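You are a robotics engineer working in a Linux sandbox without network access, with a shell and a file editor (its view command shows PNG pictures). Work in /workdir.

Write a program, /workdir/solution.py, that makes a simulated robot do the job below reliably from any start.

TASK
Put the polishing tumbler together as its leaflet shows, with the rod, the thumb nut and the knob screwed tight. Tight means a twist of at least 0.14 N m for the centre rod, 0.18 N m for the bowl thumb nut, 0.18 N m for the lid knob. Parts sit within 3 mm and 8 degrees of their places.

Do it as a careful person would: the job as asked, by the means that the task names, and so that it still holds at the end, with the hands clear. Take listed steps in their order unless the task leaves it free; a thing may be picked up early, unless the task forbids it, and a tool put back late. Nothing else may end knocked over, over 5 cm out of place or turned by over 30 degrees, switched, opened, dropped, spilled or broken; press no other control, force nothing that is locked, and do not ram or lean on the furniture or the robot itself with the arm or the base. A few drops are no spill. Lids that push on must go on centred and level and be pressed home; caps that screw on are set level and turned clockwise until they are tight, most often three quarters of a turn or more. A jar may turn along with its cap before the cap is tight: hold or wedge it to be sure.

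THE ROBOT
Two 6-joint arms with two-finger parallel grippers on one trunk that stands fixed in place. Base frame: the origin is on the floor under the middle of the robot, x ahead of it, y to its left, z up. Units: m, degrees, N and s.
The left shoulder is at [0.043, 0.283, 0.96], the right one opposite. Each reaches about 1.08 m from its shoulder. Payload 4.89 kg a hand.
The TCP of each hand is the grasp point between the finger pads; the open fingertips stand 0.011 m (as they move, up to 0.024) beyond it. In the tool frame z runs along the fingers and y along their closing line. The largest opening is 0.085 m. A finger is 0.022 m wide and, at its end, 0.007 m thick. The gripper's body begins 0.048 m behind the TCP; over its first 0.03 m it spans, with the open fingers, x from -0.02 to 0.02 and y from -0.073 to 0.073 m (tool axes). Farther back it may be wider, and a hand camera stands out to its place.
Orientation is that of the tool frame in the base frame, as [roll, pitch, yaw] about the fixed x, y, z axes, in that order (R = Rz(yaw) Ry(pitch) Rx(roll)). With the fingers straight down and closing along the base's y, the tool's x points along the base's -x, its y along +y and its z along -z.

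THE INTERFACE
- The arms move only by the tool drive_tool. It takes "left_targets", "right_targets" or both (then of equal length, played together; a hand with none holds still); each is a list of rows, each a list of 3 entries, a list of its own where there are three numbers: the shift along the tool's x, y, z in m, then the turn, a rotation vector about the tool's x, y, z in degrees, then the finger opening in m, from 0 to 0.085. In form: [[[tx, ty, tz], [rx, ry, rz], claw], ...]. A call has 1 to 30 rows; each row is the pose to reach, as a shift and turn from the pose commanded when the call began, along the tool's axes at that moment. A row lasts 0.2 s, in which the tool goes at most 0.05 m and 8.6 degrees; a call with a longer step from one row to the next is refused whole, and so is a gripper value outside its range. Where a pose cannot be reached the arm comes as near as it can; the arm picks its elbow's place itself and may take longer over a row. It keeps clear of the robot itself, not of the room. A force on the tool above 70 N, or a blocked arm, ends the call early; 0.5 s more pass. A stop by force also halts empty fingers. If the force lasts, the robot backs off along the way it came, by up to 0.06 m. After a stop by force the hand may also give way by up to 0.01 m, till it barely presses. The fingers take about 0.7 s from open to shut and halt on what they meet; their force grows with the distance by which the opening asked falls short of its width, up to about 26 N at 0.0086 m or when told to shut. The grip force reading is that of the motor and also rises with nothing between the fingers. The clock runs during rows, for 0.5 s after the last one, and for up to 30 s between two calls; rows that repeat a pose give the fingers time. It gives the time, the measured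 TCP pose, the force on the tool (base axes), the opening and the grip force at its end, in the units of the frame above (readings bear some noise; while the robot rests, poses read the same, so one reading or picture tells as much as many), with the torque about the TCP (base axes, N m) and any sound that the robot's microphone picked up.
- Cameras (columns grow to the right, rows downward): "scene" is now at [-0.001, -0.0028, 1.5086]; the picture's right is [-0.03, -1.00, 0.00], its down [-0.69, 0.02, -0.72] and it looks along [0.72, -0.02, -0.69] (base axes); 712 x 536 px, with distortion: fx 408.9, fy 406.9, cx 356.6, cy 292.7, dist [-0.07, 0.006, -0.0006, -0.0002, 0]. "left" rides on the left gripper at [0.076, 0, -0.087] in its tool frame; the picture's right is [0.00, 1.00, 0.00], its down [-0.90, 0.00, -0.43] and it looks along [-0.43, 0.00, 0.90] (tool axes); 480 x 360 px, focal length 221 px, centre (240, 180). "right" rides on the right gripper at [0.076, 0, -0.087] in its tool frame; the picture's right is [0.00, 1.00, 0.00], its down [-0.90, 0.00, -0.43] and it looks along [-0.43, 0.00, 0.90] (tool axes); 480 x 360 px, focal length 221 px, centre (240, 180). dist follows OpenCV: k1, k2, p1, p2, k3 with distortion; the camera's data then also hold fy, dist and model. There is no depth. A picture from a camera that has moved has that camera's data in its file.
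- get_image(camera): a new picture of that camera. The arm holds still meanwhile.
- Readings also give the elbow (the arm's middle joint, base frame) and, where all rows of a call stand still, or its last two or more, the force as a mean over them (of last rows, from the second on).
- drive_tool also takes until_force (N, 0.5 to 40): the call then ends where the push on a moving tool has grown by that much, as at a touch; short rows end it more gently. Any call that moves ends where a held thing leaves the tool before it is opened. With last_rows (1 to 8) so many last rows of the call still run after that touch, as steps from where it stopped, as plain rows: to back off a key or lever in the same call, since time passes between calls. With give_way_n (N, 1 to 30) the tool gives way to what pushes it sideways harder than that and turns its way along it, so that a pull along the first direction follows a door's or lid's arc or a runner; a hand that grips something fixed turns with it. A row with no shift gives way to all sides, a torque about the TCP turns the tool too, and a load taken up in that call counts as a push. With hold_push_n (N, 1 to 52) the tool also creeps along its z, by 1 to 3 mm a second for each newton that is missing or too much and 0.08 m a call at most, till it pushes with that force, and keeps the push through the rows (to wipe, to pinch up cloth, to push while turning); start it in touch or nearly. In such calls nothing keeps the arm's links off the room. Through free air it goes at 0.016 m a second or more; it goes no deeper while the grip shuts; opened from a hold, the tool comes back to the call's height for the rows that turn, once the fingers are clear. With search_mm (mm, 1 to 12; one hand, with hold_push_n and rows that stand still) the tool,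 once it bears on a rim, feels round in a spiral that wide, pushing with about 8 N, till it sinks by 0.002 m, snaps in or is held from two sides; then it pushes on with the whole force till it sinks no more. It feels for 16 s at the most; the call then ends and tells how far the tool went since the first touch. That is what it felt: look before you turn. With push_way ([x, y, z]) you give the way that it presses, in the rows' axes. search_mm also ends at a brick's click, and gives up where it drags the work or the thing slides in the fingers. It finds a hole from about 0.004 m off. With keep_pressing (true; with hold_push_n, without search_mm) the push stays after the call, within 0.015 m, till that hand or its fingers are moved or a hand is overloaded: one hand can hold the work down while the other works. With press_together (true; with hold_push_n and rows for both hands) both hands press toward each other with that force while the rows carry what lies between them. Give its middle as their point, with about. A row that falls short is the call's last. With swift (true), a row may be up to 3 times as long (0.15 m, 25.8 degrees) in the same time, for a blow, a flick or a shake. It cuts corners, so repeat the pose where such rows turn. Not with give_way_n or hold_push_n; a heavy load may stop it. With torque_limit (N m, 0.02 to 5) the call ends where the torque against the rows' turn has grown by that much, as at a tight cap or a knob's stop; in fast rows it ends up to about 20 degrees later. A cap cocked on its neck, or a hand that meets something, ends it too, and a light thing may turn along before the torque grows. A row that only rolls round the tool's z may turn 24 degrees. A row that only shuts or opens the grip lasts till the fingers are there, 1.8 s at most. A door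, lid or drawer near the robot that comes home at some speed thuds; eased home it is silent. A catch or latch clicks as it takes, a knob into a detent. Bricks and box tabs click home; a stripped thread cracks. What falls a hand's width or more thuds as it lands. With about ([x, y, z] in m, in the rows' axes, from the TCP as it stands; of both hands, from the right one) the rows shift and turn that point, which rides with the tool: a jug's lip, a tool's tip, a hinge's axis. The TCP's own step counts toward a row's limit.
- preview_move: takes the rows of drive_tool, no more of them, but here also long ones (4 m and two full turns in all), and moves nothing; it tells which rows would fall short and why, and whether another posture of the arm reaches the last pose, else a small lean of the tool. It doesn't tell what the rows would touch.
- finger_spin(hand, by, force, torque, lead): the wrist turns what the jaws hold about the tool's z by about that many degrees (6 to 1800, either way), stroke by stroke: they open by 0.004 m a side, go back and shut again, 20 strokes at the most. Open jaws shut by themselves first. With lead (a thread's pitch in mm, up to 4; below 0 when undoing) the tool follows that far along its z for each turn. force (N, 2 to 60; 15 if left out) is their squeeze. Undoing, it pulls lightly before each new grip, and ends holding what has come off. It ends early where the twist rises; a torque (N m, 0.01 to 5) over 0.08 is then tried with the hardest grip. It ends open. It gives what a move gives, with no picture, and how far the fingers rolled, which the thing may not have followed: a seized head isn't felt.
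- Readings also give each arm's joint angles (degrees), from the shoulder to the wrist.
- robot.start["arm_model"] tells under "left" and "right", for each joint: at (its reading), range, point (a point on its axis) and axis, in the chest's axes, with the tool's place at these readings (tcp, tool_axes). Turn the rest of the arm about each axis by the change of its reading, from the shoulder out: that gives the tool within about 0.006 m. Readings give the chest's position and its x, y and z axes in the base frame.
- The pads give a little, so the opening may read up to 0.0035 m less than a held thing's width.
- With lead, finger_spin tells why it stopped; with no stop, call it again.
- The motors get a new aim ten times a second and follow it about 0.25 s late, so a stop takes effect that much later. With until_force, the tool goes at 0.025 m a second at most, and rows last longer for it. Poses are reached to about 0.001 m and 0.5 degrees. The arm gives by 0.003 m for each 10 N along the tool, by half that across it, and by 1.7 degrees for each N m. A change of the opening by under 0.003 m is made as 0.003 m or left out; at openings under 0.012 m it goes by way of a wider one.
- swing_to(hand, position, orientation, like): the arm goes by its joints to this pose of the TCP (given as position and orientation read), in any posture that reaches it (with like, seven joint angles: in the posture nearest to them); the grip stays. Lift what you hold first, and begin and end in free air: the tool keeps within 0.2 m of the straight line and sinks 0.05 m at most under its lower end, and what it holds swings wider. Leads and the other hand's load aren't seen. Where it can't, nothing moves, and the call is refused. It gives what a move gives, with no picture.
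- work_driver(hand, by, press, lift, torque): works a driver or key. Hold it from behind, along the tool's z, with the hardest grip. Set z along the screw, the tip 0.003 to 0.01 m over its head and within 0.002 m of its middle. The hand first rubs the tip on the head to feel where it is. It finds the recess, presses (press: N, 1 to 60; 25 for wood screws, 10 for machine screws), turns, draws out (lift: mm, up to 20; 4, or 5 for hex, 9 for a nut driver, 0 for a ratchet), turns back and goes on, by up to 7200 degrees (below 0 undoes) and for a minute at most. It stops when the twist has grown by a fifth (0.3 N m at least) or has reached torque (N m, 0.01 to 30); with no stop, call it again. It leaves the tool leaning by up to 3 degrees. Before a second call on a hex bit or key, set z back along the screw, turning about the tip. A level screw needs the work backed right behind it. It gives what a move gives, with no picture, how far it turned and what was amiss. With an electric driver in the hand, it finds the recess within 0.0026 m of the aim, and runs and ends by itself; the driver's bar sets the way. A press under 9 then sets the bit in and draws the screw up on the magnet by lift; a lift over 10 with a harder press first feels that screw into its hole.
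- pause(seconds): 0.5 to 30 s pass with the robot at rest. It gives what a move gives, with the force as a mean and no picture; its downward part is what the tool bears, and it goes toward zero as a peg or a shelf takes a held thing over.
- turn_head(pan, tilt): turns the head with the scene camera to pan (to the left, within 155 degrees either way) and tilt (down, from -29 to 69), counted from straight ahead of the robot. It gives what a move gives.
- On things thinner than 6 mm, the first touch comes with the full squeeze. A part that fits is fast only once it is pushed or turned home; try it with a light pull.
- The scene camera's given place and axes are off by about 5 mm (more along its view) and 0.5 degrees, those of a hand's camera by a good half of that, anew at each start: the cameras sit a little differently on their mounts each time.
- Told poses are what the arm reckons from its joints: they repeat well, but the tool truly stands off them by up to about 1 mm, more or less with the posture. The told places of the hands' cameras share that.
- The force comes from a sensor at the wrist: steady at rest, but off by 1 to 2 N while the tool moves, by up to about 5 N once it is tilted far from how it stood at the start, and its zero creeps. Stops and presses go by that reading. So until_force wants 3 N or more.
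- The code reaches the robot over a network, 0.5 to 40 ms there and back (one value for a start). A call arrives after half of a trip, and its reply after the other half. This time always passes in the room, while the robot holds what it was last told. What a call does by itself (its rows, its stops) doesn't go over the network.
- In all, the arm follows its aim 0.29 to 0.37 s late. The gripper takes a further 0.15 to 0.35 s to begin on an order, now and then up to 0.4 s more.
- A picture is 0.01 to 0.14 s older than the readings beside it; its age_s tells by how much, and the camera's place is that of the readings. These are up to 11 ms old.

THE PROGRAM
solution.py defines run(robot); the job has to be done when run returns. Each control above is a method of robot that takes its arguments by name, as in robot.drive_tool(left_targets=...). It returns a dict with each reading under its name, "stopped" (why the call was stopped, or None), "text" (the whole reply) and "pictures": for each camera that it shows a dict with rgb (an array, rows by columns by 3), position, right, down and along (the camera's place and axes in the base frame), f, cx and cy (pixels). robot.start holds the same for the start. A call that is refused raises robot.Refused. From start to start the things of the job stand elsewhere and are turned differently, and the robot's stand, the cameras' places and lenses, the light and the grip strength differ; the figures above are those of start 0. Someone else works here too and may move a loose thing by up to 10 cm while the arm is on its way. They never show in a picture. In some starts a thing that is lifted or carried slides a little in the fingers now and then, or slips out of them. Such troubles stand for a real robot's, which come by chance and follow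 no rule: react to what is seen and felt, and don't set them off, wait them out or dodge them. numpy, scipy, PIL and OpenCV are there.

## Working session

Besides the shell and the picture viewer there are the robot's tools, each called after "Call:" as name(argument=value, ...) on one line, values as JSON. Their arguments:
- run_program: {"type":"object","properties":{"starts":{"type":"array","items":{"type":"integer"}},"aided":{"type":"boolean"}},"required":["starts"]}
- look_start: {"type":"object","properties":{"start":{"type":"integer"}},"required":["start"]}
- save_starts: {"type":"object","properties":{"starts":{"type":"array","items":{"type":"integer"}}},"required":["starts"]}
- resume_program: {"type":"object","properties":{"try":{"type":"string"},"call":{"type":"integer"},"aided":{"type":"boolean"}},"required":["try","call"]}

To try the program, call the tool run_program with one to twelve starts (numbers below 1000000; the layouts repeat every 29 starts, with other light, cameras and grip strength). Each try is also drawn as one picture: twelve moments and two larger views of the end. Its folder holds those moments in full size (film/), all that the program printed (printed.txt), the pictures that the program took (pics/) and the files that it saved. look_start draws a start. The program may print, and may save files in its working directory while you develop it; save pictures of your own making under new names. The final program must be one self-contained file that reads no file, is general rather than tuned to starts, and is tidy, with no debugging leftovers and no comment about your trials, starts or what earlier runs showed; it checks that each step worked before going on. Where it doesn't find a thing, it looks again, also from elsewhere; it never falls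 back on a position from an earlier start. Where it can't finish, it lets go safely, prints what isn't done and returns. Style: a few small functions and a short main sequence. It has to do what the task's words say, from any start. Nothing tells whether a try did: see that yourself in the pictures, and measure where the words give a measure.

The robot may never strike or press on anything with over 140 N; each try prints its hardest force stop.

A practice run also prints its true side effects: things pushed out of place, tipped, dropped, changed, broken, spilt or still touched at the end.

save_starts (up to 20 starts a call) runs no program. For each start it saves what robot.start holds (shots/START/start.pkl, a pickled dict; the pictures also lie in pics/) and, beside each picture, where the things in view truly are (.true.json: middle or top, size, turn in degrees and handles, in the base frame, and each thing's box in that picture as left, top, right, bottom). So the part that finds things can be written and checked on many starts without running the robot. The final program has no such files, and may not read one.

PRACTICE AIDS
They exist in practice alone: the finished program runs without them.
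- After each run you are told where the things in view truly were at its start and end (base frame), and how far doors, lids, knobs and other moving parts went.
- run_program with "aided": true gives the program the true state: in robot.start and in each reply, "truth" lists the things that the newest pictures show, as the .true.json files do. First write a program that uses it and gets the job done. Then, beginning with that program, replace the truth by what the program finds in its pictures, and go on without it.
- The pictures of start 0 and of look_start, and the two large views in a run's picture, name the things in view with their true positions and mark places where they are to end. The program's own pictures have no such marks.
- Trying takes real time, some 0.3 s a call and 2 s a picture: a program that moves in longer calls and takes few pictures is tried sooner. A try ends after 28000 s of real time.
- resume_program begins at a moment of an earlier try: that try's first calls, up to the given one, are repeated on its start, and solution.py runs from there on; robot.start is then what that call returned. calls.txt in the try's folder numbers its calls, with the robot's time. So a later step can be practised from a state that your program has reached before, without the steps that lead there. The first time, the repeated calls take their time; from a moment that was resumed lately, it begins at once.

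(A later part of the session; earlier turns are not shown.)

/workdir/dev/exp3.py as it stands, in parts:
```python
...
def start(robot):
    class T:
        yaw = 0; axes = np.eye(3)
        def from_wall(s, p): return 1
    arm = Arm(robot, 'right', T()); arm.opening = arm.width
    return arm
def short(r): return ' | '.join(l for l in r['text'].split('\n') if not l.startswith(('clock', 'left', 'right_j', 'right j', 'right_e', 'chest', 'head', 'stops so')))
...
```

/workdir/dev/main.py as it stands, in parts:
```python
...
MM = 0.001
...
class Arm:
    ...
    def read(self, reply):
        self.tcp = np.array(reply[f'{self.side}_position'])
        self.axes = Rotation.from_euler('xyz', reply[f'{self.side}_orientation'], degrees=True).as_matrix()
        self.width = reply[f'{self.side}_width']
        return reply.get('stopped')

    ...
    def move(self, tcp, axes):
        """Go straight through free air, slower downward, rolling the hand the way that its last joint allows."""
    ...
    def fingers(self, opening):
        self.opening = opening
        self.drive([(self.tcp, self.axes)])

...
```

```bash
cd /workdir && sed -n 840,1300p dev/main.py
```

```text
    spins = np.arange(0, 360, 15 if part.upright else 5) + heading(part.axis)
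    pitches = range(-180, 180, 9) if part.toppled else range(-30, 31, 10)
    frames = rot(lean(part.axis)) @ rot(np.outer(spins, UP))[:, None] @ down(0) @ rot(np.outer(pitches, (0, 1, 0)))
    return frames[(frames[..., 2, 2] < -0.55) & (abs(frames[..., 2, 1]) < 0.6)]


def grips(part):
    """Ways to grip a part: the tool's axes, the height and width of the part there, and the shift along x and y."""
    kind, toppled = part.kind, part.toppled
    height = kind.level if toppled else min(kind.grip + 7, kind.face)
    upward = UP if kind is ROD or part.axis[2] < 0.5 else part.axis
    for axes, aside in product(approaches(part), {kind.aside, -kind.aside}):
        yield axes, height, kind.width, (0, aside)
        if kind in (CUSHION, WASHER) or (kind.torque and toppled):      # with the fingers' lower corners
            yield axes, height, kind.width, (8 if upward @ axes[:, 0] > -0.1 else -8, aside)
        if kind is ROD and toppled:                                     # by the shaft
            yield from ((axes, place, 6, (0, 0)) for place in (45, 60, 75))
    if toppled and kind is not ROD and abs(part.axis[2]) < 0.3:         # by the ends
        for side, pitch, shift in product((-90, 90), range(-40, 41, 10), (-6, 0, 6)):
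            yield down(heading(part.axis) + side, pitch), kind.height / 2, kind.height, (shift, 0)


def grasps(arm, part, boards):
    """Each way in which fingers can close on a part without touching the ground."""
    kind, floor, body = part.kind, part.bottom, part.place(rings(part.kind.shape[0]))
    if part.upright and floor > TABLE_TOP + BOARD + 4 * MM:     # on a stand
        floor -= 4 * MM
    boards = boards[norm(boards - part.middle, axis=1) < 0.15]
    for axes, height, width, shift in grips(part):
        aim, along, opening = part.at(height) + axes[:, :2] @ shift * MM, part.axis @ axes, (width + 12) * MM
        tips = aim + np.outer((-1, 1), axes[:, 1]) * (opening / 2 + 5 * MM)
        ground = max(floor, TABLE_TOP + BOARD * (cdist(tips[:, :2], boards[:, :2]) < 0.015).any())
        beyond = min(((tips[:, 2].min() - ground) / MM - 0.8 - 11 * abs(axes[2, 0])) / -axes[2, 2], 7)
        if along[2] < -0.5 and not (part.toppled and kind.colour == 'steel'):
            depth = height - kind.grip + 3 * part.toppled
            beyond = min(beyond, (depth + shift[0] * along[0] - 11 * abs(along[0])) / -along[2])
        bite = beyond + min(abs(kind.face - height), 8) * norm(along[1:])
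        tcp = aim + axes[:, 2] * (beyond * MM - fingertips(width * MM))
        fouls = (kind is BOWL or (kind is ROD and width < kind.width)) and clearance(tcp, axes, opening, body) < 2
        if bite > 2.5 and beyond > -1 - 4 * abs(along[1]) and not fouls:
            cost = height + 500 / bite ** 1.5 + 4 * abs(shift[0])
            yield Grasp(arm, replace(part), tcp, axes, width * MM, opening, bite * MM, cost)


def free_grasps(bench, arms, part, obstacles):
    """The grasps of a part that these arms can make, the easiest first."""
    options = [grasp for arm in arms for grasp in grasps(arm, part, bench.boards)]
    for grasp in options:
        grasp.cost += grasp.effort(grasp.part, obstacles) + 20 * (grasp.arm is not bench.gauged_by)
        grasp.cost += 150 * sum(norm(grasp.tcp - failed.tcp) < 0.015 and norm(grasp.axes - failed.axes) < 0.8
                                for failed in bench.failed)
    return sorted((grasp for grasp in options if grasp.cost < np.inf), key=lambda grasp: grasp.cost)


def easiest(options, places, obstacles, rise=0.03):
    """The grasp and the goal, among these, that take the least effort; None if none of them go together."""
    best, choice = np.inf, None
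    for grasp, place in product(options, places):
        shaky = place.kind is ROD and place.upright and grasp.bite < 8 * MM
        if grasp.cost < best and not shaky:
            for spin in range(0, 360, 90 if place.kind is PLATE else 15):
                goal = replace(place, turn=place.turn + spin)
                total = grasp.cost + grasp.effort(goal, obstacles, rise)
                if total < best:
                    best, choice = total, (grasp, goal)
    return choice


def way_to_seat(bench, part, options):
    """A grasp and a goal that bring a part straight to its seat, if it is due and lies well enough."""
    kind, seat = part.kind, bench.seat(bench.done)
    if kind is not seat.kind or (kind not in REVERSIBLE and tilt(part.axis) > (1 if kind.torque else 70)):
        return None
    seat.foot = seat.at(kind.above)
    obstacles = bench.obstacles(part)
    return easiest([grasp for grasp in options if grasp.arm is bench.turner or not kind.torque],
                   [seat, seat.pointing(-UP)] if kind in REVERSIBLE else [seat],
                   obstacles[norm((obstacles - seat.foot)[:, :2], axis=1) > 0.025],
                   bench.top(seat.foot, seat.foot, part) + 0.01 - seat.foot[2])


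def free_places(bench, arm, part, obstacles, swing=None):
    """Some bare places near by on which a part can stand, or lie pointing by this swing away from the arm."""
    kind, table, places = part.kind, bench.table, []
    margin, stretch = (0.006, 0.1) if kind in LARGE else (0.03, MM)
    sole, _ = min(sum(kind.shape, []), key=lambda ring: ring[1])
    spots = [spot for spot, radius in bench.spots if radius > sole * MM and norm(arm.short(spot + 0.15 * UP)) < stretch]
    spots.sort(key=lambda spot: sum(norm(spot - point) for point in (part.foot, bench.base.foot, arm.shoulder))
               - 10 * min(table.from_front(spot), 0.15))
    for spot in spots:
        place = Part(kind, spot, UP, part.turn)
        if swing is not None:
            place = Part(kind, spot + kind.width / 2 * MM * UP, rz(heading(arm.shoulder - spot) + swing)[:, 0])
        points = place.points()[::3]
        room = min(*table.from_front(points), *table.from_wall(points), cdist(points[:, :2], obstacles[:, :2]).min())
        if (room > margin and all(norm(place.foot - other.foot) > 0.04 for other in places)
                and (not bench.reserved or bench.reserved.room(points) > 10)):
            places.append(place)
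        if len(places) == 8:
            break
    return places


def way_aside(bench, part, options):
    """A grasp and a goal that stand a part on a bare place, or else lay it down so that it can be stood up."""
    if not options:
        return None
    obstacles = bench.obstacles(part)
    arm = bench.turner if part.kind.torque else bench.nearest_arm(bench.base, part)
    stands = free_places(bench, arm, part, obstacles)
    way = easiest(options, stands, obstacles)
    if way or part.kind in LARGE:
        return way
    for swing in (0, 30, -30, 60, -60, 90, -90, 135, -135, 180):
        for place in free_places(bench, arm, part, obstacles, swing):
            way = easiest(options, [place], obstacles)
            if way and easiest(free_grasps(bench, [arm], place, obstacles), stands, obstacles):
                return way
    return None


def plan(bench, arms, part):
    """A grasp and a goal for a part, and whether that goal is its seat; None if no hand gets at it."""
    options = free_grasps(bench, arms, part, bench.obstacles(part))
    direct = way_to_seat(bench, part, options)
    way = direct or way_aside(bench, part, options)
    return way and (*way, bool(direct))


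def look_and_plan(bench, part):
    """Plan for a part after measuring it, and the tumbler, from the hand that is to take it."""
    for _ in bench.arms:
        draft = plan(bench, bench.arms, part)
        arm = draft[0].arm if draft else bench.nearest_arm(part)
        if bench.gauged_by is not arm:
            gauge(bench, arm)
        if not part.felt:
            inspect(bench, arm, part)
        choice = plan(bench, [arm], part)
        if choice:
            return choice
    return None


def in_the_way(bench, part):
    """Each loose part without which this one would be much easier to take, and the grasp that it bars."""
    def best(*without):
        return free_grasps(bench, bench.arms, part, bench.obstacles(part, *without))[:1]

    worth_it = min((grasp.cost for grasp in best()), default=np.inf) - 100
    for other in bench.loose:
        if worth_it > 0 and other is not part and cdist(part.points(), other.points()).min() < 0.12:
            yield from ((other, grasp) for grasp in best(other) if grasp.cost < worth_it)


def next_move(bench):
    """The part that is due, or one that is in its way, and the plan for it."""
    kind = LEAFLET[bench.done]
    due = [part for part in bench.loose if part.kind is kind]
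    for wanted in sorted(due, key=lambda part: -part.felt - part.score * (1 + 0.3 * part.upright)):
        for part, barred in [*in_the_way(bench, wanted), (wanted, None)]:
            bench.reserved = barred
            choice = look_and_plan(bench, part)
            if choice:
                return part, *choice
        bench.vain.append(wanted.middle)
    raise Trouble(f'no hand gets at the {kind.name}' if due else f'the {kind.name} is not to be seen')


# ---------------------------------------------------------------- handling

def pick(bench, grasp):
    """Grip a part and note the tool pose at which it sits centred between the fingers."""
    arm, kind, tcp, axes = grasp.arm, grasp.part.kind, grasp.tcp, grasp.axes
    run_up = kind.height - kind.grip + 10 if grasp.part.upright else 60 if kind in (PLATE, BOWL) else 35
    arm.opening = grasp.opening
    bench.failed.append(grasp)
    travel(bench, arm, tcp - axes[:, 2] * run_up * MM, axes)
    if arm.creep(tcp, step=3 * MM):
        if (tcp - arm.tcp) @ axes[:, 2] > 0.6 * grasp.bite:
            raise Trouble(f'the fingers met something on their way to the {kind.name}')
        arm.move(arm.tcp + MM * UP, axes)
    arm.fingers(0)
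    if not grasp.holds():
        raise Trouble(f'the fingers missed the {kind.name}')
    bench.failed.pop()
    grasp.tcp, grasp.axes = arm.tcp + axes[:, 1] * ((tcp - arm.tcp) @ axes[:, 1]), arm.axes


def lower(bench, grasp, part, goal, drop):
    """Carry a part to a goal, the last stretch by touch."""
    arm, (tcp, axes) = grasp.arm, grasp.bringing(goal)
    travel(bench, arm, tcp + drop * UP, axes, part)
    if not grasp.holds():
        raise Trouble(f'the {part.kind.name} slipped out')
    arm.creep(tcp if part.kind is CUSHION else tcp - 6 * MM * UP)


def put_down(bench, grasp, part, goal):
    lower(bench, grasp, part, goal, 0.02)
    let_go(grasp.arm, part.kind)
    part.foot, part.axis, part.turn, part.felt = goal.foot, goal.axis, goal.turn, False
    back_off(grasp.arm, part.kind)


def skirt(bench, grasp, part, goal):
    """Carry a spring round the base to its post: no finger could fetch it out of the base's hole."""
    arm, centre, (tcp, axes) = grasp.arm, bench.base.foot, grasp.bringing(goal)
    post = heading(goal.foot - centre)
    swing = (heading(part.foot - centre) - post + 180) % 360 - 180
    for angle in np.sign(swing) * np.arange(30, abs(swing) - 30, 60)[::-1]:
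        place = arm.within(centre + rz(post + angle) @ (0.1, 0, 0.15) + (tcp - goal.foot) * (1, 1, 0), axes)
        if arm.room(place, axes, grasp.width, bench.scenery) > 20:
            travel(bench, arm, place, axes, part)


def on_post(arm):
    """Tell by a light push sideways whether the spring in hand stands on a post."""
    start = arm.tcp
    held = arm.drive([(point, arm.axes) for point in line(start, start + 5 * MM * arm.axes[:, 1], 0.3 * MM)],
                     until_force=3)
    arm.move(start, arm.axes)
    return bool(held)


def insert(bench, grasp, part, goal):
    """Bring a part down on its post, stud or rod, feeling for the hole; put it aside if it won't go home."""
    arm, kind, home = grasp.arm, part.kind, grasp.bringing(goal)[0][2]
    top = max(fitted.at(fitted.kind.height)[2] for fitted in bench.tumbler())
    if kind is SPRING:
        skirt(bench, grasp, part, goal)
    lower(bench, grasp, part, goal, top - TABLE_TOP + (12 - kind.seat - kind.above) * MM)
    for _ in range(2):
        if arm.tcp[2] > home + 2.5 * MM:
            arm.drive([(arm.tcp, arm.axes)] * 5, hold_push_n=6, search_mm=5, push_way=(-UP @ arm.axes).tolist())
            arm.creep(np.r_[arm.tcp[:2], home - 6 * MM])
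    if abs(arm.tcp[2] - home) > 4.5 * MM or (kind is SPRING and not on_post(arm)):
        bench.failed.append(grasp)
        _, place = way_aside(bench, part, [grasp] * (kind in (SPRING, ROD))) or (grasp, grasp.part)
        put_down(bench, grasp, part, place)
        raise Trouble(f'the {kind.name} did not go home')


def let_go(arm, kind):
    arm.fingers(min(arm.width + (8 if kind is CUSHION else 12) * MM, WIDE_OPEN))


def back_off(arm, kind):
    arm.move(arm.tcp - arm.axes[:, 2] * (kind.face - kind.grip + 12) * MM, arm.axes)


def screw(arm, seat):
    """Turn a threaded part down till it stops the wrist twice, with as much torque to spare as the grip allows."""
    kind, last = seat.kind, None
    axes = rot(-lean(-arm.axes[:, 2])) @ arm.axes
    for index, spare in enumerate((1.4, 1.4, 1.4, 1.3, 1.25, 1.2, 1.15, 1.1, 1.05, 1.05)):
        proud = max(kind.above - 2.6 * PITCH * index, 0.5)
        arm.move(seat.at(proud + kind.grip + fingertips(kind.width * MM) / MM), axes)
        reply = arm.robot.finger_spin(hand=arm.side, by=1080, force=30, torque=kind.torque * spare, lead=PITCH)
        stopped = arm.read(reply)
        if stopped and stopped == last:
            return 'torque asked' in stopped
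        last = stopped
    return False


def feel(arm, seat):
    """Touch a fitted part from above and return by how many mm it stands too high."""
    kind = seat.kind
    face, gap = seat.at(kind.face), (kind.width / 2 + 2 * kind.aside) * MM
    yaw = heading(face - arm.shoulder)
    frames = [rot(-lean(-arm.axes[:, 2])) @ arm.axes] + [down(yaw, pitch) for pitch in range(5, 50, 5)]
    axes = next((frame for frame in frames if arm.reaches(face - 0.06 * frame[:, 2], frame)), arm.axes)
    touch = tcp_for(face, axes, gap, face[2] - 3 * MM * abs(axes[2, 0]))
    arm.opening = gap
    arm.move(np.r_[touch[:2], max(arm.tcp[2], touch[2] + 0.014)], axes)
    arm.creep(touch - 8 * MM * UP, step=1.5 * MM)
    return (arm.tcp[2] - touch[2]) / MM


def slide(bench, arm, way):
    """Slide the tumbler over the table, by the base's wall or the motor plate's hub."""
    crown = bench.crown()
    handles = free_grasps(bench, [arm], crown, np.vstack([bench.scenery, *(part.points() for part in bench.loose)]))
    if not handles:
        raise Trouble('no hand gets at the tumbler')
    pick(bench, min(handles, key=lambda grasp: grasp.cost + norm(grasp.tcp - arm.shoulder) / MM))
    arm.creep(arm.tcp + way + 3 * MM * unit(way), force=30, step=3 * MM)
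    arm.move(arm.tcp - 2 * MM * unit(way), arm.axes)
    let_go(arm, crown.kind)
    back_off(arm, crown.kind)
    bench.base.foot = bench.base.foot + way


def draw_near(bench):
    """Choose the arm that turns the screws, and bring the tumbler into its reach while it is still low."""
    base = bench.base
    arm = bench.turner = bench.nearest_arm(base, *(part for part in bench.loose if part.kind.torque))
    gauge(bench, arm)
    way = arm.short(base.at(250))
    if norm(way) > 3 * MM and bench.done <= LEAFLET.index(ROD):
        slide(bench, arm, way)
        gauge(bench, arm)


def secure(bench, arm, part):
    """Screw the part on the next seat tight if it has a thread; tell whether it then feels right."""
    kind, seat = part.kind, bench.seat(bench.done)
    tight = kind.torque and screw(arm, seat)
    back_off(arm, kind)
    excess = feel(arm, seat)
    part.foot, part.axis, part.turn, part.felt = seat.at(excess), UP, seat.turn, True
    if excess < -min(0.65 * kind.height, 5):
        raise Trouble(f'the {kind.name} is not on its seat')
    if kind.torque and not (tight and excess < 2.5):
        raise GiveUp(f'the {kind.name} does not screw down tight')
    return excess < 2.5 and (kind is not PLATE or lies_true(bench, arm, part))


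def fell_home(bench):
    """Feel whether a lost part has fallen on its seat, where steel hardly shows and the cushion offers no grip."""
    arm, seat = bench.turner, bench.seat(bench.done)
    if bench.surveys == 1 or seat.kind not in (SPRING, CUSHION, ROD):
        return False
    axes = down(heading(seat.foot - arm.shoulder))
    travel(bench, arm, arm.within(np.r_[seat.foot[:2], seat.at(seat.kind.height + 50)[2]], axes), axes)
    if not -2.5 < feel(arm, seat) < seat.kind.above + 2.5:
        return False
    arm.fingers(max(arm.opening, (seat.kind.width + 12) * MM))
    return secure(bench, arm, seat)


def handle(bench):
    """Move one part; tell whether that finished the step."""
    part, grasp, goal, final = next_move(bench)
    pick(bench, grasp)
    if not final:
        put_down(bench, grasp, part, goal)
        return False
    insert(bench, grasp, part, goal)
    let_go(grasp.arm, part.kind)
    if secure(bench, grasp.arm, part):
        return True
    bench.failed.append(grasp)
    return False


def free_hands(bench):
    """Set down what a hand still holds, let go, and lift the hands clear."""
    for arm in bench.arms:
        if arm.opening == 0:
            if arm.width > 3 * MM:
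                arm.creep(np.r_[arm.tcp[:2], TABLE_TOP])
            arm.fingers(min(arm.width + 12 * MM, WIDE_OPEN))
        park(bench, arm)


def do_step(bench):
    """Fit the next part of the leaflet, looking anew after each trouble."""
    lost = bench.base is None
    for _ in range(ATTEMPTS):
        try:
            if lost:
                free_hands(bench)
                survey(bench)
                draw_near(bench)
            if (lost and fell_home(bench)) or handle(bench):
                return
            lost = False
        except Trouble as trouble:
            print(f'{LEAFLET[bench.done].name}: {trouble}')
            lost = True
    raise GiveUp(f'the {LEAFLET[bench.done].name} could not be fitted')


def run(robot):
    bench = Bench(robot)
    try:
        while bench.done < len(LEAFLET):
            do_step(bench)
            bench.tick_off()
    except (GiveUp, robot.Refused) as reason:
        print(f'Stopped: {reason}. Not done:', ', '.join(kind.name for kind in LEAFLET[bench.done:]))
    try:
        free_hands(bench)
    except (Trouble, robot.Refused) as reason:
        print(f'The hands are not clear: {reason}')
```

```bash
cd /workdir && cat dev/debug.py; cat dev/t40.py; ls; ls -d tries/* runs/* 2>/dev/null | tail -30
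```

```text
# ================================================================ DEBUG LAYER
import pickle as _pk, time as _time, traceback as _tb
np.set_printoptions(suppress=True, linewidth=220, precision=1)
_DROP = {}; _LATE = 0; _STOP = 99; _DRAG = (); _RESUME = None
_ALL = {'spring': 0.15, 'motor plate': 0.3, 'cushion': 0.2, 'centre rod': 0.4, 'bowl': 0.3, 'thumb nut': 0.4, 'lid': 0.3, 'washer': 0.6, 'knob': 0.5}
_D = {'clock': 0, 'truth': [], 'pics': [], 'sum': [], 't0': _time.time()}
_TN = {'base': 'tumbler base', 'spring': 'coil spring', 'motor plate': 'motor plate', 'cushion': 'rubber cushion', 'centre rod': 'centre rod', 'bowl': 'tumbler bowl', 'thumb nut': 'bowl thumb nut', 'lid': 'tumbler lid', 'washer': 'lid washer', 'knob': 'lid knob'}
def _log(*a): print('[%4.0f #%d]' % (_D['clock'], _D.get('n', 0)), *a)
def _err(part):
    c = part.at(part.kind.height / 2)
    T = [t for t in _D['truth'] or [] if t['name'] == _TN[part.kind.name]]
    s = '%s at %s tilt %.0f hd %.0f turn %.1f sc %.2f' % (part.kind.name, (part.foot - TABLE_TOP * UP) * 1000, tilt(part.axis), heading(part.axis), part.turn, part.score)
    if T:
        t = min(T, key=lambda t: norm(c - t['centre']))
        s += ' | ERR %s tilt %s turn %.0f' % ((c - t['centre']) * 1000, t['tilt'], (t['yaw'] + 45) % 90)
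    return s
class _Robot:
    def __init__(s, r): s.r = r; s.start = r.start; s.Refused = r.Refused
    def __getattr__(s, name):
        def call(**kw):
            key = next((k for k in kw if 'targets' in k), None); dropped = False
            if _D.get('drop') is not None and name == 'drive_tool' and len(kw) == 1 and kw[key][0][2] == 0:
                rows = kw[key]; d = norm(np.diff([[0, 0, 0]] + [w[0] for w in rows], axis=0), axis=1).cumsum()
                if d[-1] > _D['drop']:
                    i = int(np.searchsorted(d, _D['drop'])); rows = (rows + rows[-1:] * 3)[:min(i + 4, 30)]
                    kw[key] = [[w[0], w[1], _D['dropw'] if j >= i else 0] for j, w in enumerate(rows)]; dropped = True; _D['drop'] = None
                else: _D['drop'] -= d[-1]
            if _D.get('late') and name == 'drive_tool' and len(kw) == 1 and kw[key][0][2] == 0:
                a, goal, lim = _D['late']; rows = kw[key]; hit = [norm((a.tcp + a.axes @ w[0] - goal)[:2]) < lim for w in rows]
                if any(hit):
                    i = hit.index(True); rows = (rows + rows[-1:] * 3)[:min(i + 4, 30)]
                    kw[key] = [[w[0], w[1], _D['dropw'] if j >= i else 0] for j, w in enumerate(rows)]; dropped = True; _D['late'] = None; _log('LATE DROP %.0f' % (lim * 1000))
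            r = getattr(s.r, name)(**kw); _D['n'] = _D.get('n', 0) + 1
            if dropped:
                r = dict(s.r.drive_tool(**{key: [[[0, 0, 0], [0, 0, 0], 0]]}), stopped='DROP'); _D['n'] += 1
            _D['clock'] = r.get('clock', _D['clock'])
            if name == 'get_image':
                _D['truth'] = r.get('truth'); p = r['pictures'][kw['camera']]
                _D['pics'].append({**{k: v for k, v in p.items() if k != 'rgb'}, 'png': cv2.imencode('.png', p['rgb'])[1], 'n': _D['n'], 'side': kw['camera'], 'truth': r.get('truth'), 'tag': _D.get('tag')})
                return r
            std = ('clock', 'left_', 'right_', 'chest', 'head', 'left joints', 'right joints', 'stops so far')
            extra = ' | '.join(l.split('; the commanded')[0] for l in r['text'].split('\n') if not l.startswith(std)).replace('the force on the tool changed by as much as was asked', 'touch')
            side = kw.get('hand') or ('left' if 'left_targets' in kw else 'right')
            if extra or norm(r[side + '_contact_force']) > 7:
                _log('     ', side[0], name, [k for k in kw if 'targets' not in k], (np.array(r[side + '_position']) - TABLE_TOP * UP) * 1000, 'F', r[side + '_contact_force'], 'w %.1f' % (r[side + '_width'] * 1000), extra)
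            return r
        return call
def _wrap(name, before=None, after=None):
    f = globals()[name]
    def g(*a, **k):
        if before: before(*a, **k)
        try: r = f(*a, **k)
        except Trouble as e:
            if name in ('handle', 'survey', 'draw_near', 'free_hands'): _log('TROUBLE', e); _D['sum'].append('T%d:%s' % (a[0].done, ' '.join(w for w in str(e).split('): ')[-1].split(';')[0].split() if w not in 'the it to be is their on' + LEAFLET[min(a[0].done, 11)].name)[:16]))
            raise
        if after: after(r, *a, **k)
        return r
    globals()[name] = g
def _tag(b, what): _D['tag'] = (what, _pk.dumps({'done': b.done, 'mount': {a.side: a.mount for a in b.arms}, 'tint': {a.side: a.tint for a in b.arms}, 'base': b.base and (b.base.foot, b.base.turn), 'loose': [(p.kind.name, p.foot, p.axis, p.turn) for p in b.loose]}))
_wrap('survey', lambda b: _tag(b, 'survey'), lambda r, b: [_log('  survey', _err(p).split(' | ')[0]) for p in [b.base] + b.loose])
_wrap('gauge', lambda b, a: _tag(b, 'gauge'), lambda r, b, a: _log('gauge', a.side, _err(b.crown()), 'mount', a.mount))
_wrap('inspect', lambda b, a, p: _tag(b, 'inspect %d' % b.loose.index(p)), lambda r, b, a, p: _log('inspect', a.side, _err(p)))
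_wrap('pick', lambda b, g: _log('  pick tool tilt %.0f roll %.0f width %.0f open %.0f bite %.1f cost %.0f' % (tilt(-g.axes[:, 2]), g.arm.posture(g.tcp, g.axes)[2], g.width * 1000, g.opening * 1000, g.bite * 1000, g.cost)), lambda r, b, g: (_D.update(hold=(g.part, g.tcp, g.axes)), _arm_drop(b, g), _log('  gripped w %.1f' % (g.arm.width * 1000), (g.tcp - TABLE_TOP * UP) * 1000)))
def _arm_drop(b, g):
    _D['drop'] = None; rng = _D['rng']
    if b.done not in _D.setdefault('tried', set()) and rng.random() < _DROP.get(g.part.kind.name, 0):
        _D['drop'] = 0.02 + min(rng.exponential(0.12), 0.35); _D['dropw'] = g.width + 0.012
    _D['tried'].add(b.done); _D['late'] = None
def _arm_late(b, g, p, goal):
    rng = _D['rng']; first = _D.setdefault('first', rng.integers(3, 11))
    if _LATE and b.done >= first and b.done not in _D.setdefault('tried2', set()):
        _D['tried2'].add(b.done); _D['dropw'] = g.width + 0.012
        _D['late'] = (g.arm, g.bringing(goal)[0], rng.uniform(0.005, 0.06 if p.kind is SPRING else 0.14 if p.kind in LARGE else 0.1))
_wrap('insert', _arm_late)
def _inhand(r, b, a, tcp, axes, load=None):
    if load is not None and _D['aided']:
        _D['tag'] = ('hand', None); a.robot.get_image(camera=a.side); p, t, x = _D['hold']; R = a.axes @ x.T
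        _log('  in hand', _err(replace(p, foot=a.tcp + R @ (p.foot - t), axis=R @ p.axis, turn=(p.turn + heading(R[:, 0])) % 90)), 'tool tilt %.0f yaw %.0f w %.1f' % (tilt(-axes[:, 2]), heading(axes[:, 1]) - 90, a.width * 1000))
def _inhand2(r, b, a, tcp, axes, load=None):
    if not _D.get('skirt'): _inhand(r, b, a, tcp, axes, load)
_wrap('travel', None, _inhand2); _wrap('skirt', lambda *a: _D.update(skirt=1), lambda *a: _D.update(skirt=0))
_wrap('on_post', None, lambda r, a: _log('  on post', r))
_wrap('lower', None, lambda r, b, g, p, goal, *_: _log('  lowered', (g.arm.tcp - g.bringing(goal)[0]) * 1000))
_wrap('insert', None, lambda r, b, g, p, goal, *_: _log('  inserted', (g.arm.tcp - g.bringing(goal)[0]) * 1000))
def _felt(r, a, seat):
    _log('  FELT %s %.1f' % (seat.kind.name, r)); _D['sum'].append('%s%.0f' % (seat.kind.name.split()[-1][0], r))
    if _D['aided']: _D['tag'] = ('felt', None); a.robot.get_image(camera=a.side); _log('  seat', _err(seat))
_wrap('feel', None, _felt); _wrap('handle'); _wrap('draw_near'); _wrap('free_hands')
def _stop(b):
    if b.done >= _STOP: raise GiveUp('debug stop')
    if b.done in _DRAG:
        a = b.turner; w = a.within; d = 0.015 * unit((a.shoulder - b.base.foot) * (1, 1, 0))
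        a.within = lambda tcp, axes: tcp + d if abs(tcp[2] - 0.99) < 1e-6 and norm(tcp - b.base.at(250)) < 1e-6 else w(tcp, axes)
        try: draw_near(b)
        except Trouble: free_hands(b); survey(b)
        del a.within
_wrap('do_step', _stop); _wrap('lies_true', lambda b, a, p: _tag(b, 'true'), lambda r, b, a, p: _log('  lies true', r, _err(p)))
_run = run
if _RESUME:
    _init = Bench.__init__
    def _init2(b, robot):
        _init(b, robot); b.done, x, y, turn = _RESUME; b.surveys = 1; _D['base'] = Part(BASE, np.array([x, y, TABLE_TOP]), UP, turn)
        for a in b.arms: a.opening = WIDE_OPEN if a.width > 0.08 else 0
    Bench.__init__ = _init2
    _wrap('free_hands', lambda b: setattr(b, 'base', b.base or _D['base']))
if _LATE: ATTEMPTS = 6
def run(robot):
    _D['aided'] = 'truth' in robot.start; _D['rng'] = np.random.default_rng()
    if 'scene' not in robot.start['pictures']: robot.start['pictures']['scene'] = robot.get_image(camera='scene')['pictures']['scene']
    try: _run(_Robot(robot))
    except Exception: _tb.print_exc(); print(_tb.format_exc()); _D['sum'].append('EXC')
    _pk.dump({'start': {k: v for k, v in robot.start.items()}, 'pics': _D['pics'][:80]}, open('log.pkl', 'wb'))
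    for i in range(80, len(_D['pics']), 80): _pk.dump(_D['pics'][i:i + 80], open('more%03d.pkl' % i, 'wb'))
    print(' ' * 2500)
    print('SUM t=%.0f real=%.0f' % (_D['clock'], _time.time() - _D['t0']), ' '.join(k + ('x%d' % n if n > 1 else '') for k, n in ((k, len(list(g))) for k, g in __import__('itertools').groupby(_D['sum']))))
from logs import *
for run in sys.argv[1:]:
    L=pickle.load(open(f'/workdir/runs/{run}/log.pkl','rb'))
    for f in sorted(glob.glob(f'/workdir/runs/{run}/more*.pkl')): L['pics']+=pickle.load(open(f,'rb'))
    R=[];N=[]; pl=None
    for p in L['pics']:
        D={t['name']:t for t in p['truth'] or []}
        r,n,P,k=(D.get(x) for x in('centre rod','bowl thumb nut','motor plate','lid knob'))
        if P: pl=P['yaw']
        if r and abs(r['centre'][2]-0.892)<0.002:
            st='k' if k and 0.92<k['centre'][2]<0.934 else 'n' if n and 0.88<n['centre'][2]<0.89 else 'r'
            v=(st,round((r['yaw']-pl)%360))
            if v not in R: R.append(v)
            if n and st!='r':
                v=(st,round((n['yaw']-r['yaw'])%360))
                if v not in N: N.append(v)
    f=lambda X:' '.join('%s%+d'%(s,(v-X[0][1]+180)%360-180) for s,v in X)
    print(run,'rod-plate',f(R),'| nut-rod',f(N))
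dev
pics
runs
shots
solution.py
start0
runs/030_start49
runs/031_start118
runs/032_start54
runs/033_start145
runs/033_start146
runs/033_start147
runs/033_start148
runs/033_start149
runs/033_start150
runs/033_start151
runs/033_start152
runs/033_start153
runs/033_start154
runs/033_start155
runs/033_start156
runs/034_start157
runs/034_start158
runs/034_start159
runs/034_start160
runs/034_start161
runs/034_start162
runs/034_start163
runs/034_start164
runs/034_start169
runs/034_start170
runs/034_start171
runs/034_start172
runs/035_start116
runs/036_start116
runs/037_start54
```

```bash
cd /workdir && cp dev/main.py solution.py && cat dev/exp3.py; for r in 035_start116 036_start116; do echo == $r; cut -c1-220 runs/$r/printed.txt | head -50; head -3 runs/$r/calls.txt; done; sed -n '645,672p' runs/029_start116/calls.txt | cut -c1-200
```

```text
np.set_printoptions(suppress=True, precision=3, linewidth=200)
def truth(robot, tag):
    r = robot.get_image(camera='right')
    print(tag, [(t['name'].split()[-1], t['centre'][2], t['yaw']) for t in r['truth'] if t['name'].split()[-1] in ('rod', 'nut', 'plate', 'bowl', 'base')])
def start(robot):
    class T:
        yaw = 0; axes = np.eye(3)
        def from_wall(s, p): return 1
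    arm = Arm(robot, 'right', T()); arm.opening = arm.width
    return arm
def short(r): return ' | '.join(l for l in r['text'].split('\n') if not l.startswith(('clock', 'left', 'right_j', 'right j', 'right_e', 'chest', 'head', 'stops so')))
def rel(robot, a='rod', b='plate'):
    T = {t['name'].split()[-1]: t['yaw'] for t in robot.get_image(camera='right')['truth']}
    return '%s-%s %s (%s %s base %s)' % (a, b, (T.get(a, np.nan) - T.get(b, np.nan)) % 360, b, T.get(b), T.get('base'))
def twist(robot, step, count, limit, names=('rod', 'plate'), every=1):
    zero = robot.pause(seconds=0.5)['right_ft_torque'][2]
    robot.drive_tool(right_targets=[[[0, 0, 0], [0, 0, 0], 0]] * 3)
    for i in range(count):
        r = robot.drive_tool(right_targets=[[[0, 0, 0], [0, 0, step * k], 0] for k in (0.33, 0.67, 1, 1)])
        t = r['right_ft_torque'][2] - zero
        print('   turn', step * (i + 1), 'torque %.2f' % t, rel(robot, *names) if i % every == 0 else '', r.get('heard') or '')
        if abs(t) > limit: break
    w = r['right_width'] + 0.012
    robot.drive_tool(right_targets=[[[0, 0, 0], [0, 0, 0], w]] * 3)
    robot.drive_tool(right_targets=[[[0, 0, 0], [0, 0, -step * (i + 1) * k], w] for k in np.linspace(0.1, 1, 10)])
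    print('released', rel(robot, *names))
== 035_start116
at 658 [('base', 0.771, -82.0), ('plate', 0.814, -83.0), ('bowl', 0.864, -106.0), ('rod', 0.892, -90.0), ('nut', 0.888, -83.0)]
right_position: [0.8482, -0.04, 0.9076] | right_orientation: [179.6, 0.1, 112.4] | right_contact_force: [0.9, 1.5, 1.7] | right_mean force: [0.81, 1.63, 1.63] | right_ft_torque: [-0.21, 0.14, 0.01] | right_width: 0.0417 
spin [('base', 0.771, -82.0), ('plate', 0.814, -81.0), ('bowl', 0.864, -104.0), ('rod', 0.892, -88.0), ('nut', 0.888, 117.0)]
right_position: [0.8484, -0.0396, 0.9083] | right_orientation: [179.9, 0.1, -147.0] | right_contact_force: [0.9, 1.4, 1.7] | right_mean force: [0.84, 1.5, 1.65] | right_ft_torque: [-0.21, 0.13, 0.01] | right_width: 0.041
spin [('base', 0.771, -82.0), ('plate', 0.814, -81.0), ('bowl', 0.864, -104.0), ('rod', 0.892, -88.0), ('nut', 0.888, 111.0)]
1 2.1 s drive_tool
2 4.6 s drive_tool
3 7.6 s drive_tool
== 036_start116
at 655 [('base', 0.771, -82.0), ('plate', 0.814, -82.0), ('bowl', 0.864, -96.0), ('rod', 0.892, -102.0), ('nut', 0.895, -145.0)]
right_position: [0.8474, -0.0386, 0.9117] | right_orientation: [179.1, 0.5, 43.1] | right_contact_force: [1.2, 1.8, 1.6] | right_mean force: [1.07, 1.54, 1.63] | right_ft_torque: [-0.25, 0.17, 0.01] | right_width: 0.0417
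spin [('base', 0.771, -82.0), ('plate', 0.814, -83.0), ('bowl', 0.864, -97.0), ('rod', 0.892, -102.0), ('nut', 0.892, -124.0)]
right_position: [0.8478, -0.039, 0.9084] | right_orientation: [179.6, -0.2, 43.3] | right_contact_force: [0.6, 1.7, 1.6] | right_mean force: [0.5, 1.69, 1.62] | right_ft_torque: [-0.25, 0.09, 0.01] | right_width: 0.0417 
spin [('base', 0.771, -82.0), ('plate', 0.814, -84.0), ('bowl', 0.864, -98.0), ('rod', 0.892, -103.0), ('nut', 0.888, -104.0)]
1 2.1 s drive_tool
2 4.6 s drive_tool
3 7.6 s drive_tool
645 1673.9 s drive_tool
646 1676.9 s drive_tool
647 1678.2 s drive_tool
648 1678.2 s get_image
649 1684.8 s drive_tool
650 1686.0 s drive_tool
651 1696.5 s drive_tool
652 1697.6 s drive_tool
653 1698.8 s drive_tool
654 1700.0 s drive_tool
655 1701.2 s drive_tool
656 1768.0 s finger_spin
657 1773.1 s drive_tool
658 1840.5 s finger_spin
659 1845.6 s drive_tool
660 1871.2 s finger_spin
661 1872.5 s drive_tool
662 1885.8 s finger_spin
663 1886.8 s drive_tool
664 1888.4 s drive_tool
665 1891.6 s drive_tool
666 1892.8 s drive_tool
667 1892.8 s get_image
668 1894.6 s drive_tool
669 1898.2 s drive_tool
670 1900.9 s drive_tool
671 1902.5 s drive_tool
672 1902.5 s get_image
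```

```bash
cd /workdir && grep -n -A28 'inspect.*thumb nut' runs/029_start116/printed.txt | cut -c1-260 | head -60; echo; grep -n -A28 'inspect.*thumb nut' runs/014_start1/printed.txt | cut -c1-260 | head -60
```

```text
245:[1662 #640] inspect right thumb nut at [ 940.4 -403.8    8. ] tilt 0 hd 0 turn 0.0 sc 0.82 | ERR [-0.6  0.2  0. ] tilt 0 turn 39
246-[1662 #640]   pick tool tilt 10 roll 8 width 28 open 40 bite 9.1 cost 38
247-[1672 #644]   gripped w 27.7 [ 937.7 -403.1   36.6]
248-[1678 #648]   in hand thumb nut at [848.3 -39.9 208.1] tilt 0 hd 159 turn 38.0 sc 0.82 | ERR [0.2 0.1 1.1] tilt 1 turn 80 tool tilt 10 yaw 23 w 27.7
249-[1685 #649]       r drive_tool ['until_force'] [846.  -40.7 183. ] F [1.0, 1.5, 1.8] w 27.7 stopped in row 30 (right hand): touch
250-[1686 #650]       r drive_tool ['until_force'] [845.9 -40.8 183. ] F [1.1, 1.5, 1.7] w 27.7 stopped in row 3 (right hand): touch
251-[1686 #650]   lowered [0.1 0.2 6.4]
252-[1696 #651]       r drive_tool ['hold_push_n', 'search_mm', 'push_way'] [845.2 -38.  178.4] F [-0.2, -0.2, 1.1] w 27.7 the right tool went since the first touch: [-0.0008, 0.003, -0.0046] | stopped in row 5 (right hand): it sank and bears again, or is held
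253-[1698 #652]       r drive_tool ['until_force'] [845.2 -38.4 178.1] F [0.8, 0.0, 1.1] w 27.7 stopped in row 3 (right hand): touch
254-[1699 #653]       r drive_tool ['until_force'] [845.3 -38.4 178.1] F [0.7, 0.0, 1.6] w 27.7 stopped in row 3 (right hand): touch
255-[1699 #653]   inserted [-0.5  2.6  1.5]
256-[1768 #656]       r finger_spin ['hand', 'by', 'force', 'torque', 'lead'] [847.9 -39.1 171.3] F [0.9, 1.9, 1.5] w 41.7 fingers rolled: 1060.0 | strokes: 7
257-[1840 #658]       r finger_spin ['hand', 'by', 'force', 'torque', 'lead'] [847.5 -38.7 167.8] F [0.5, 1.7, 1.5] w 41.7 fingers rolled: 1060.0 | strokes: 7
258-[1871 #660]       r finger_spin ['hand', 'by', 'force', 'torque', 'lead'] [848.4 -39.4 167.6] F [0.5, 1.5, 1.8] w 41.7 fingers rolled: 162.0 | strokes: 4 | stopped: the twist at the wrist rose to the torque asked for
259-[1886 #662]       r finger_spin ['hand', 'by', 'force', 'torque', 'lead'] [848.  -39.5 168.5] F [0.8, 1.4, 1.5] w 41.7 fingers rolled: 1.0 | strokes: 2 | stopped: the twist at the wrist rose to the torque asked for
260-[1892 #665]       r drive_tool ['until_force'] [848.8 -40.4 178.9] F [0.7, 1.6, 2.5] w 13.7 stopped in row 13 (right hand): touch
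261-[1893 #666]       r drive_tool ['until_force'] [848.8 -40.4 178.9] F [0.9, 1.5, 2.8] w 13.7 stopped in row 4 (right hand): touch
262-[1893 #666]   FELT thumb nut -0.3
263-[1893 #667]   seat thumb nut at [848.4 -40.  141. ] tilt 0 hd 0 turn -37.0 sc 0.00 | ERR [ 0.4 -1.   0. ] tilt 0 turn 68
264-[1912 #676] inspect right lid at [ 736.9 -247.     7.5] tilt 0 hd 0 turn 0.0 sc 0.91 | ERR [-0.1 -0.   0. ] tilt 0 turn 58
265-[1912 #676]   pick tool tilt 0 roll 3 width 39 open 51 bite 13.0 cost 33
266-[1921 #680]   gripped w 39.8 [ 737.  -247.    42.2]
267-[1927 #684]   in hand lid at [849.1 -40.2 208.3] tilt 0 hd -131 turn 22.9 sc 0.91 | ERR [ 0.  -0.2 -0.2] tilt 0 turn 81 tool tilt 0 yaw 23 w 39.8
268-[1934 #685]       r drive_tool ['until_force'] [848.  -40.1 187. ] F [0.8, 1.7, 2.1] w 39.8 stopped in row 30 (right hand): touch
269-[1935 #686]       r drive_tool ['until_force'] [848.3 -39.9 187. ] F [0.9, 1.8, 1.8] w 39.8 stopped in row 3 (right hand): touch
270-[1935 #686]   lowered [-0.2  0.  -0.7]
271-[1935 #686]   inserted [-0.2  0.  -0.7]
272-[1942 #690]       r drive_tool ['until_force'] [848.1 -39.7 201.9] F [0.1, 1.4, 2.9] w 19.5 stopped in row 13 (right hand): touch
273-[1943 #691]       r drive_tool ['until_force'] [848.  -39.7 201.9] F [0.8, 1.3, 2.8] w 19.5 stopped in row 4 (right hand): touch

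111:[ 747 #272] inspect right thumb nut at [ 889.8 -467.4    8. ] tilt 0 hd 0 turn 0.0 sc 0.81 | ERR [-0.2 -0.4  0. ] tilt 0 turn 36
112-[ 747 #272]   pick tool tilt 0 roll 2 width 28 open 40 bite 11.0 cost 19
113-[ 757 #276]   gripped w 27.6 [ 890.3 -467.5   35.1]
114-[ 764 #280]   in hand thumb nut at [855.6 -81.7 206.2] tilt 0 hd 2 turn 35.2 sc 0.81 | ERR [-0.4 -0.7  0.2] tilt 0 turn 71 tool tilt 0 yaw 20 w 27.6
115-[ 771 #281]       r drive_tool ['until_force'] [857.1 -81.4 175.2] F [0.3, 0.7, 0.3] w 27.6 stopped in row 30 (right hand): touch
116-[ 771 #281]   lowered [0.3 0.2 0.1]
117-[ 771 #281]   inserted [0.3 0.2 0.1]
118-[ 839 #284]       r finger_spin ['hand', 'by', 'force', 'torque', 'lead'] [856.4 -81.7 171.6] F [0.6, 0.1, 0.2] w 41.6 fingers rolled: 1060.0 | strokes: 7
119-[ 903 #285]       r finger_spin ['hand', 'by', 'force', 'torque', 'lead'] [856.6 -81.5 168.7] F [0.5, 0.1, 0.6] w 41.6 fingers rolled: 900.0 | strokes: 6
120-[ 949 #286]       r finger_spin ['hand', 'by', 'force', 'torque', 'lead'] [855.9 -81.9 167.5] F [0.6, 0.2, 0.1] w 41.6 fingers rolled: 234.0 | strokes: 5 | stopped: the twist at the wrist rose to the torque asked for
121-[ 954 #289]       r drive_tool ['until_force'] [856.5 -81.6 179.1] F [0.5, -0.2, 1.8] w 13.6 stopped in row 12 (right hand): touch
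122-[ 954 #289]   FELT thumb nut -0.1
123-[ 954 #290]   seat thumb nut at [856.4 -81.7 141. ] tilt 0 hd 0 turn 34.8 sc 0.00 | ERR [-0.6  0.3  0. ] tilt 0 turn 82
124-[ 972 #299] inspect right lid at [ 750.1 -286.6    8. ] tilt 0 hd 0 turn 0.0 sc 0.92 | ERR [0.1 0.4 0.5] tilt 0 turn 44
125-[ 972 #299]   pick tool tilt 0 roll -0 width 39 open 51 bite 13.0 cost 27
126-[ 982 #303]   gripped w 40.0 [ 750.4 -286.6   41.9]
127-[ 990 #307]   in hand lid at [855.8 -81.6 205.1] tilt 0 hd -142 turn 19.7 sc 0.92 | ERR [-0.2 -0.6 -0.4] tilt 0 turn 64 tool tilt 0 yaw 20 w 40.0
128-[ 996 #308]       r drive_tool ['until_force'] [856.7 -81.7 187.1] F [0.7, 0.3, 0.8] w 40.0 stopped in row 29 (right hand): touch
129-[ 996 #308]   lowered [ 0.  -0.1  0.2]
130-[ 996 #308]   inserted [ 0.  -0.1  0.2]
131-[1003 #312]       r drive_tool ['until_force'] [856.9 -81.9 201.9] F [0.3, 0.2, 2.0] w 19.2 stopped in row 13 (right hand): touch
132-[1003 #312]   FELT lid -0.2
133-[1003 #313]   seat lid at [856.4 -81.7 153. ] tilt 0 hd 0 turn 34.8 sc 0.00 | ERR [-0.6 -0.7  0.5] tilt 0 turn 64
134-[1020 #322] inspect right washer at [ 708.3 -431.    16.6] tilt 0 hd 0 turn 0.0 sc 0.92 | ERR [-0.7  0.   1.1] tilt 0 turn 44
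135-[1020 #322]   pick tool tilt 0 roll 2 width 26 open 38 bite 5.0 cost 20
136-[1029 #326]   gripped w 25.2 [ 707.7 -430.8   40.7]
137-[1035 #330]   in hand washer at [856.5 -82.2 205.8] tilt 0 hd 46 turn 34.8 sc 0.92 | ERR [ 0.5 -0.2  0.3] tilt 0 turn 80 tool tilt 0 yaw 20 w 25.2
138-[1039 #331]       r drive_tool ['until_force'] [856.  -81.3 202.4] F [-0.1, 0.5, 1.2] w 25.2 stopped in row 17 (right hand): touch
139-[1039 #331]   lowered [0.2 0.6 0.3]
```

```bash
cd /workdir && cat > dev/exp4.py <<'EOF'

def all_angles(robot, tag):
    T = {t['name'].split()[-1]: t for t in robot.get_image(camera='right')['truth']}
    y = {k: T[k]['yaw'] for k in T}
    print(tag, 'base', y.get('base'), np.array(T['base']['centre']), 'plate', y.get('plate'), 'rod-plate', (y['rod'] - y['plate']) % 360, 'bowl-plate', (y['bowl'] - y['plate']) % 360,
          'nut-rod', (y['nut'] - y['rod']) % 360, 'nut z', T['nut']['centre'][2])
def twist2(robot, step, count, limit):
    zero = robot.pause(seconds=0.5)['right_ft_torque'][2]
    robot.drive_tool(right_targets=[[[0, 0, 0], [0, 0, 0], 0]] * 3)
    for i in range(count):
        r = robot.drive_tool(right_targets=[[[0, 0, 0], [0, 0, step * k], 0] for k in (0.33, 0.67, 1, 1)])
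        t = r['right_ft_torque'][2] - zero
        all_angles(robot, '   turn %d torque %.2f %s' % (step * (i + 1), t, [l for l in r['text'].split('\n') if 'heard' in l or 'sound' in l]))
        if abs(t) > limit: break
    w = r['right_width'] + 0.012
    robot.drive_tool(right_targets=[[[0, 0, 0], [0, 0, 0], w]] * 3)
    robot.drive_tool(right_targets=[[[0, 0, 0], [0, 0, -step * (i + 1) * k], w] for k in np.linspace(0.1, 1, 10)])
    all_angles(robot, 'released')
def run(robot):
    arm = start(robot)
    all_angles(robot, 'start')
    if robot.start['clock'] > 1800:
        for _ in range(2):
            r = robot.finger_spin(hand='right', by=1080, force=30, torque=0.252, lead=1.25); print(short(r)[-120:]); all_angles(robot, 'spin')
        twist2(robot, 3, 16, 0.6)
        twist2(robot, -3, 16, 0.6)
    else:
        home, axes = arm.tcp.copy(), arm.axes.copy()
        r = robot.finger_spin(hand='right', by=500, force=30, torque=0.252, lead=1.25); arm.read(r); all_angles(robot, 'spin')
        home = arm.tcp.copy()
        for off in (0, 1.0, 2.0, -2.0):
            for by in (900, -900):
                arm.opening = arm.width
                arm.move(np.r_[home[:2] + (off * MM, 0), arm.tcp[2]], axes)
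                r = robot.finger_spin(hand='right', by=by, force=30, torque=0.252, lead=1.25 * np.sign(by)); arm.read(r)
                print(short(r)[-150:]); all_angles(robot, 'off %s by %s' % (off, by))
                if arm.width < 0.035: arm.fingers(0.042)
EOF
cat dev/main.py dev/exp3.py dev/exp4.py > solution.py
```

```text
(no output)
```

Call:
resume_program(try="029_start116", call=658, aided=true)

```text
start 116: the program ran to its end; ended at 1941 s after 79 calls; force stops 0; side effects: none; picture: runs/038_start116/film.png
truly, at the start (base frame, m): tumbler base middle [0.884, -0.028, 0.771], turned -82.0 degrees; coil spring middle [0.827, 0.085, 0.748], turned 179.0 degrees; coil spring middle [0.879, 0.079, 0.748], turned -179.0 degrees; coil spring middle [0.892, 0.165, 0.763], turned -135.0 degrees; coil spring middle [0.875, 0.24, 0.763], turned -76.0 degrees; motor plate middle [0.965, 0.27, 0.792], turned -90.0 degrees; rubber cushion middle [0.795, 0.27, 0.762], turned -90.0 degrees; tumbler bowl middle [0.933, -0.274, 0.783], turned -88.0 degrees; tumbler lid middle [0.737, -0.247, 0.76], turned 103.0 degrees; lid washer middle [0.749, -0.381, 0.758], turned -87.0 degrees; centre rod middle [1.064, -0.361, 0.752], turned -125.0 degrees; bowl thumb nut middle [0.941, -0.404, 0.755], turned 174.0 degrees; lid knob middle [0.83, -0.415, 0.757], turned -17.0 degrees; bowl board middle [0.875, -0.28, 0.754], turned -87.0 degrees
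truly, at the end (base frame, m): tumbler base middle [0.848, -0.039, 0.771], turned -82.0 degrees; coil spring middle [0.817, -0.081, 0.805], turned 149.0 degrees; coil spring middle [0.806, -0.008, 0.805], turned 121.0 degrees; motor plate middle [0.848, -0.039, 0.814], turned -81.0 degrees; tumbler bowl middle [0.848, -0.04, 0.864], turned -104.0 degrees; tumbler lid middle [0.737, -0.247, 0.76], turned 103.0 degrees; lid washer middle [0.749, -0.381, 0.758], turned -87.0 degrees; centre rod middle [0.848, -0.039, 0.892], turned -88.0 degrees; bowl thumb nut middle [0.848, -0.039, 0.888], turned 133.0 degrees; bowl board middle [0.875, -0.28, 0.754], turned -87.0 degrees; spring board middle [0.88, 0.23, 0.752], turned -90.0 degrees; tumbler leaflet middle [1.216, -0.142, 0.873], turned -89.0 degrees
5.0 nut z 0.888
   turn 48 torque 0.40 [] base -82.0 [ 0.848 -0.039  0.771] plate -85.0 rod-plate 353.0 bowl-plate 335.0 nut-rod 183.0 nut z 0.888
released base -82.0 [ 0.848 -0.039  0.771] plate -84.0 rod-plate 353.0 bowl-plate 335.0 nut-rod 183.0 nut z 0.888
   turn -3 torque -0.11 [] base -82.0 [ 0.848 -0.039  0.771] plate -81.0 rod-plate 352.0 bowl-plate 334.0 nut-rod 183.0 nut z 0.888
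   turn -6 torque -0.25 [] base -82.0 [ 0.848 -0.039  0.771] plate -81.0 rod-plate 353.0 bowl-plate 335.0 nut-rod 183.0 nut z 0.888
   turn -9 torque -0.29 [] base -82.0 [ 0.848 -0.039  0.771] plate -81.0 rod-plate 353.0 bowl-plate 335.0 nut-rod 184.0 nut z 0.888
   turn -12 torque -0.33 [] base -82.0 [ 0.848 -0.039  0.771] plate -81.0 rod-plate 353.0 bowl-plate 336.0 nut-rod 186.0 nut z 0.888
   turn -15 torque -0.29 [] base -82.0 [ 0.848 -0.039  0.771] plate -81.0 rod-plate 353.0 bowl-plate 336.0 nut-rod 189.0 nut z 0.888
   turn -18 torque -0.29 [] base -82.0 [ 0.848 -0.039  0.771] plate -81.0 rod-plate 353.0 bowl-plate 336.0 nut-rod 192.0 nut z 0.888
   turn -21 torque -0.30 [] base -82.0 [ 0.848 -0.039  0.771] plate -81.0 rod-plate 353.0 bowl-plate 336.0 nut-rod 195.0 nut z 0.888
   turn -24 torque -0.29 [] base -82.0 [ 0.848 -0.039  0.771] plate -81.0 rod-plate 353.0 bowl-plate 336.0 nut-rod 198.0 nut z 0.888
   turn -27 torque -0.26 [] base -82.0 [ 0.848 -0.039  0.771] plate -81.0 rod-plate 353.0 bowl-plate 336.0 nut-rod 201.0 nut z 0.888
   turn -30 torque -0.30 [] base -82.0 [ 0.848 -0.039  0.771] plate -80.0 rod-plate 352.0 bowl-plate 336.0 nut-rod 204.0 nut z 0.888
   turn -33 torque -0.25 [] base -82.0 [ 0.848 -0.039  0.771] plate -81.0 rod-plate 353.0 bowl-plate 337.0 nut-rod 206.0 nut z 0.888
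   turn -36 torque -0.25 [] base -82.0 [ 0.848 -0.039  0.771] plate -81.0 rod-plate 353.0 bowl-plate 337.0 nut-rod 209.0 nut z 0.888
   turn -39 torque -0.24 [] base -82.0 [ 0.848 -0.039  0.771] plate -81.0 rod-plate 353.0 bowl-plate 337.0 nut-rod 212.0 nut z 0.888
   turn -42 torque -0.25 [] base -82.0 [ 0.848 -0.039  0.771] plate -81.0 rod-plate 353.0 bowl-plate 337.0 nut-rod 215.0 nut z 0.888
   turn -45 torque -0.19 [] base -82.0 [ 0.848 -0.039  0.771] plate -80.0 rod-plate 352.0 bowl-plate 336.0 nut-rod 218.0 nut z 0.888
   turn -48 torque -0.23 [] base -82.0 [ 0.848 -0.039  0.771] plate -80.0 rod-plate 352.0 bowl-plate 337.0 nut-rod 221.0 nut z 0.888
released base -82.0 [ 0.848 -0.039  0.771] plate -81.0 rod-plate 353.0 bowl-plate 337.0 nut-rod 221.0 nut z 0.888
```

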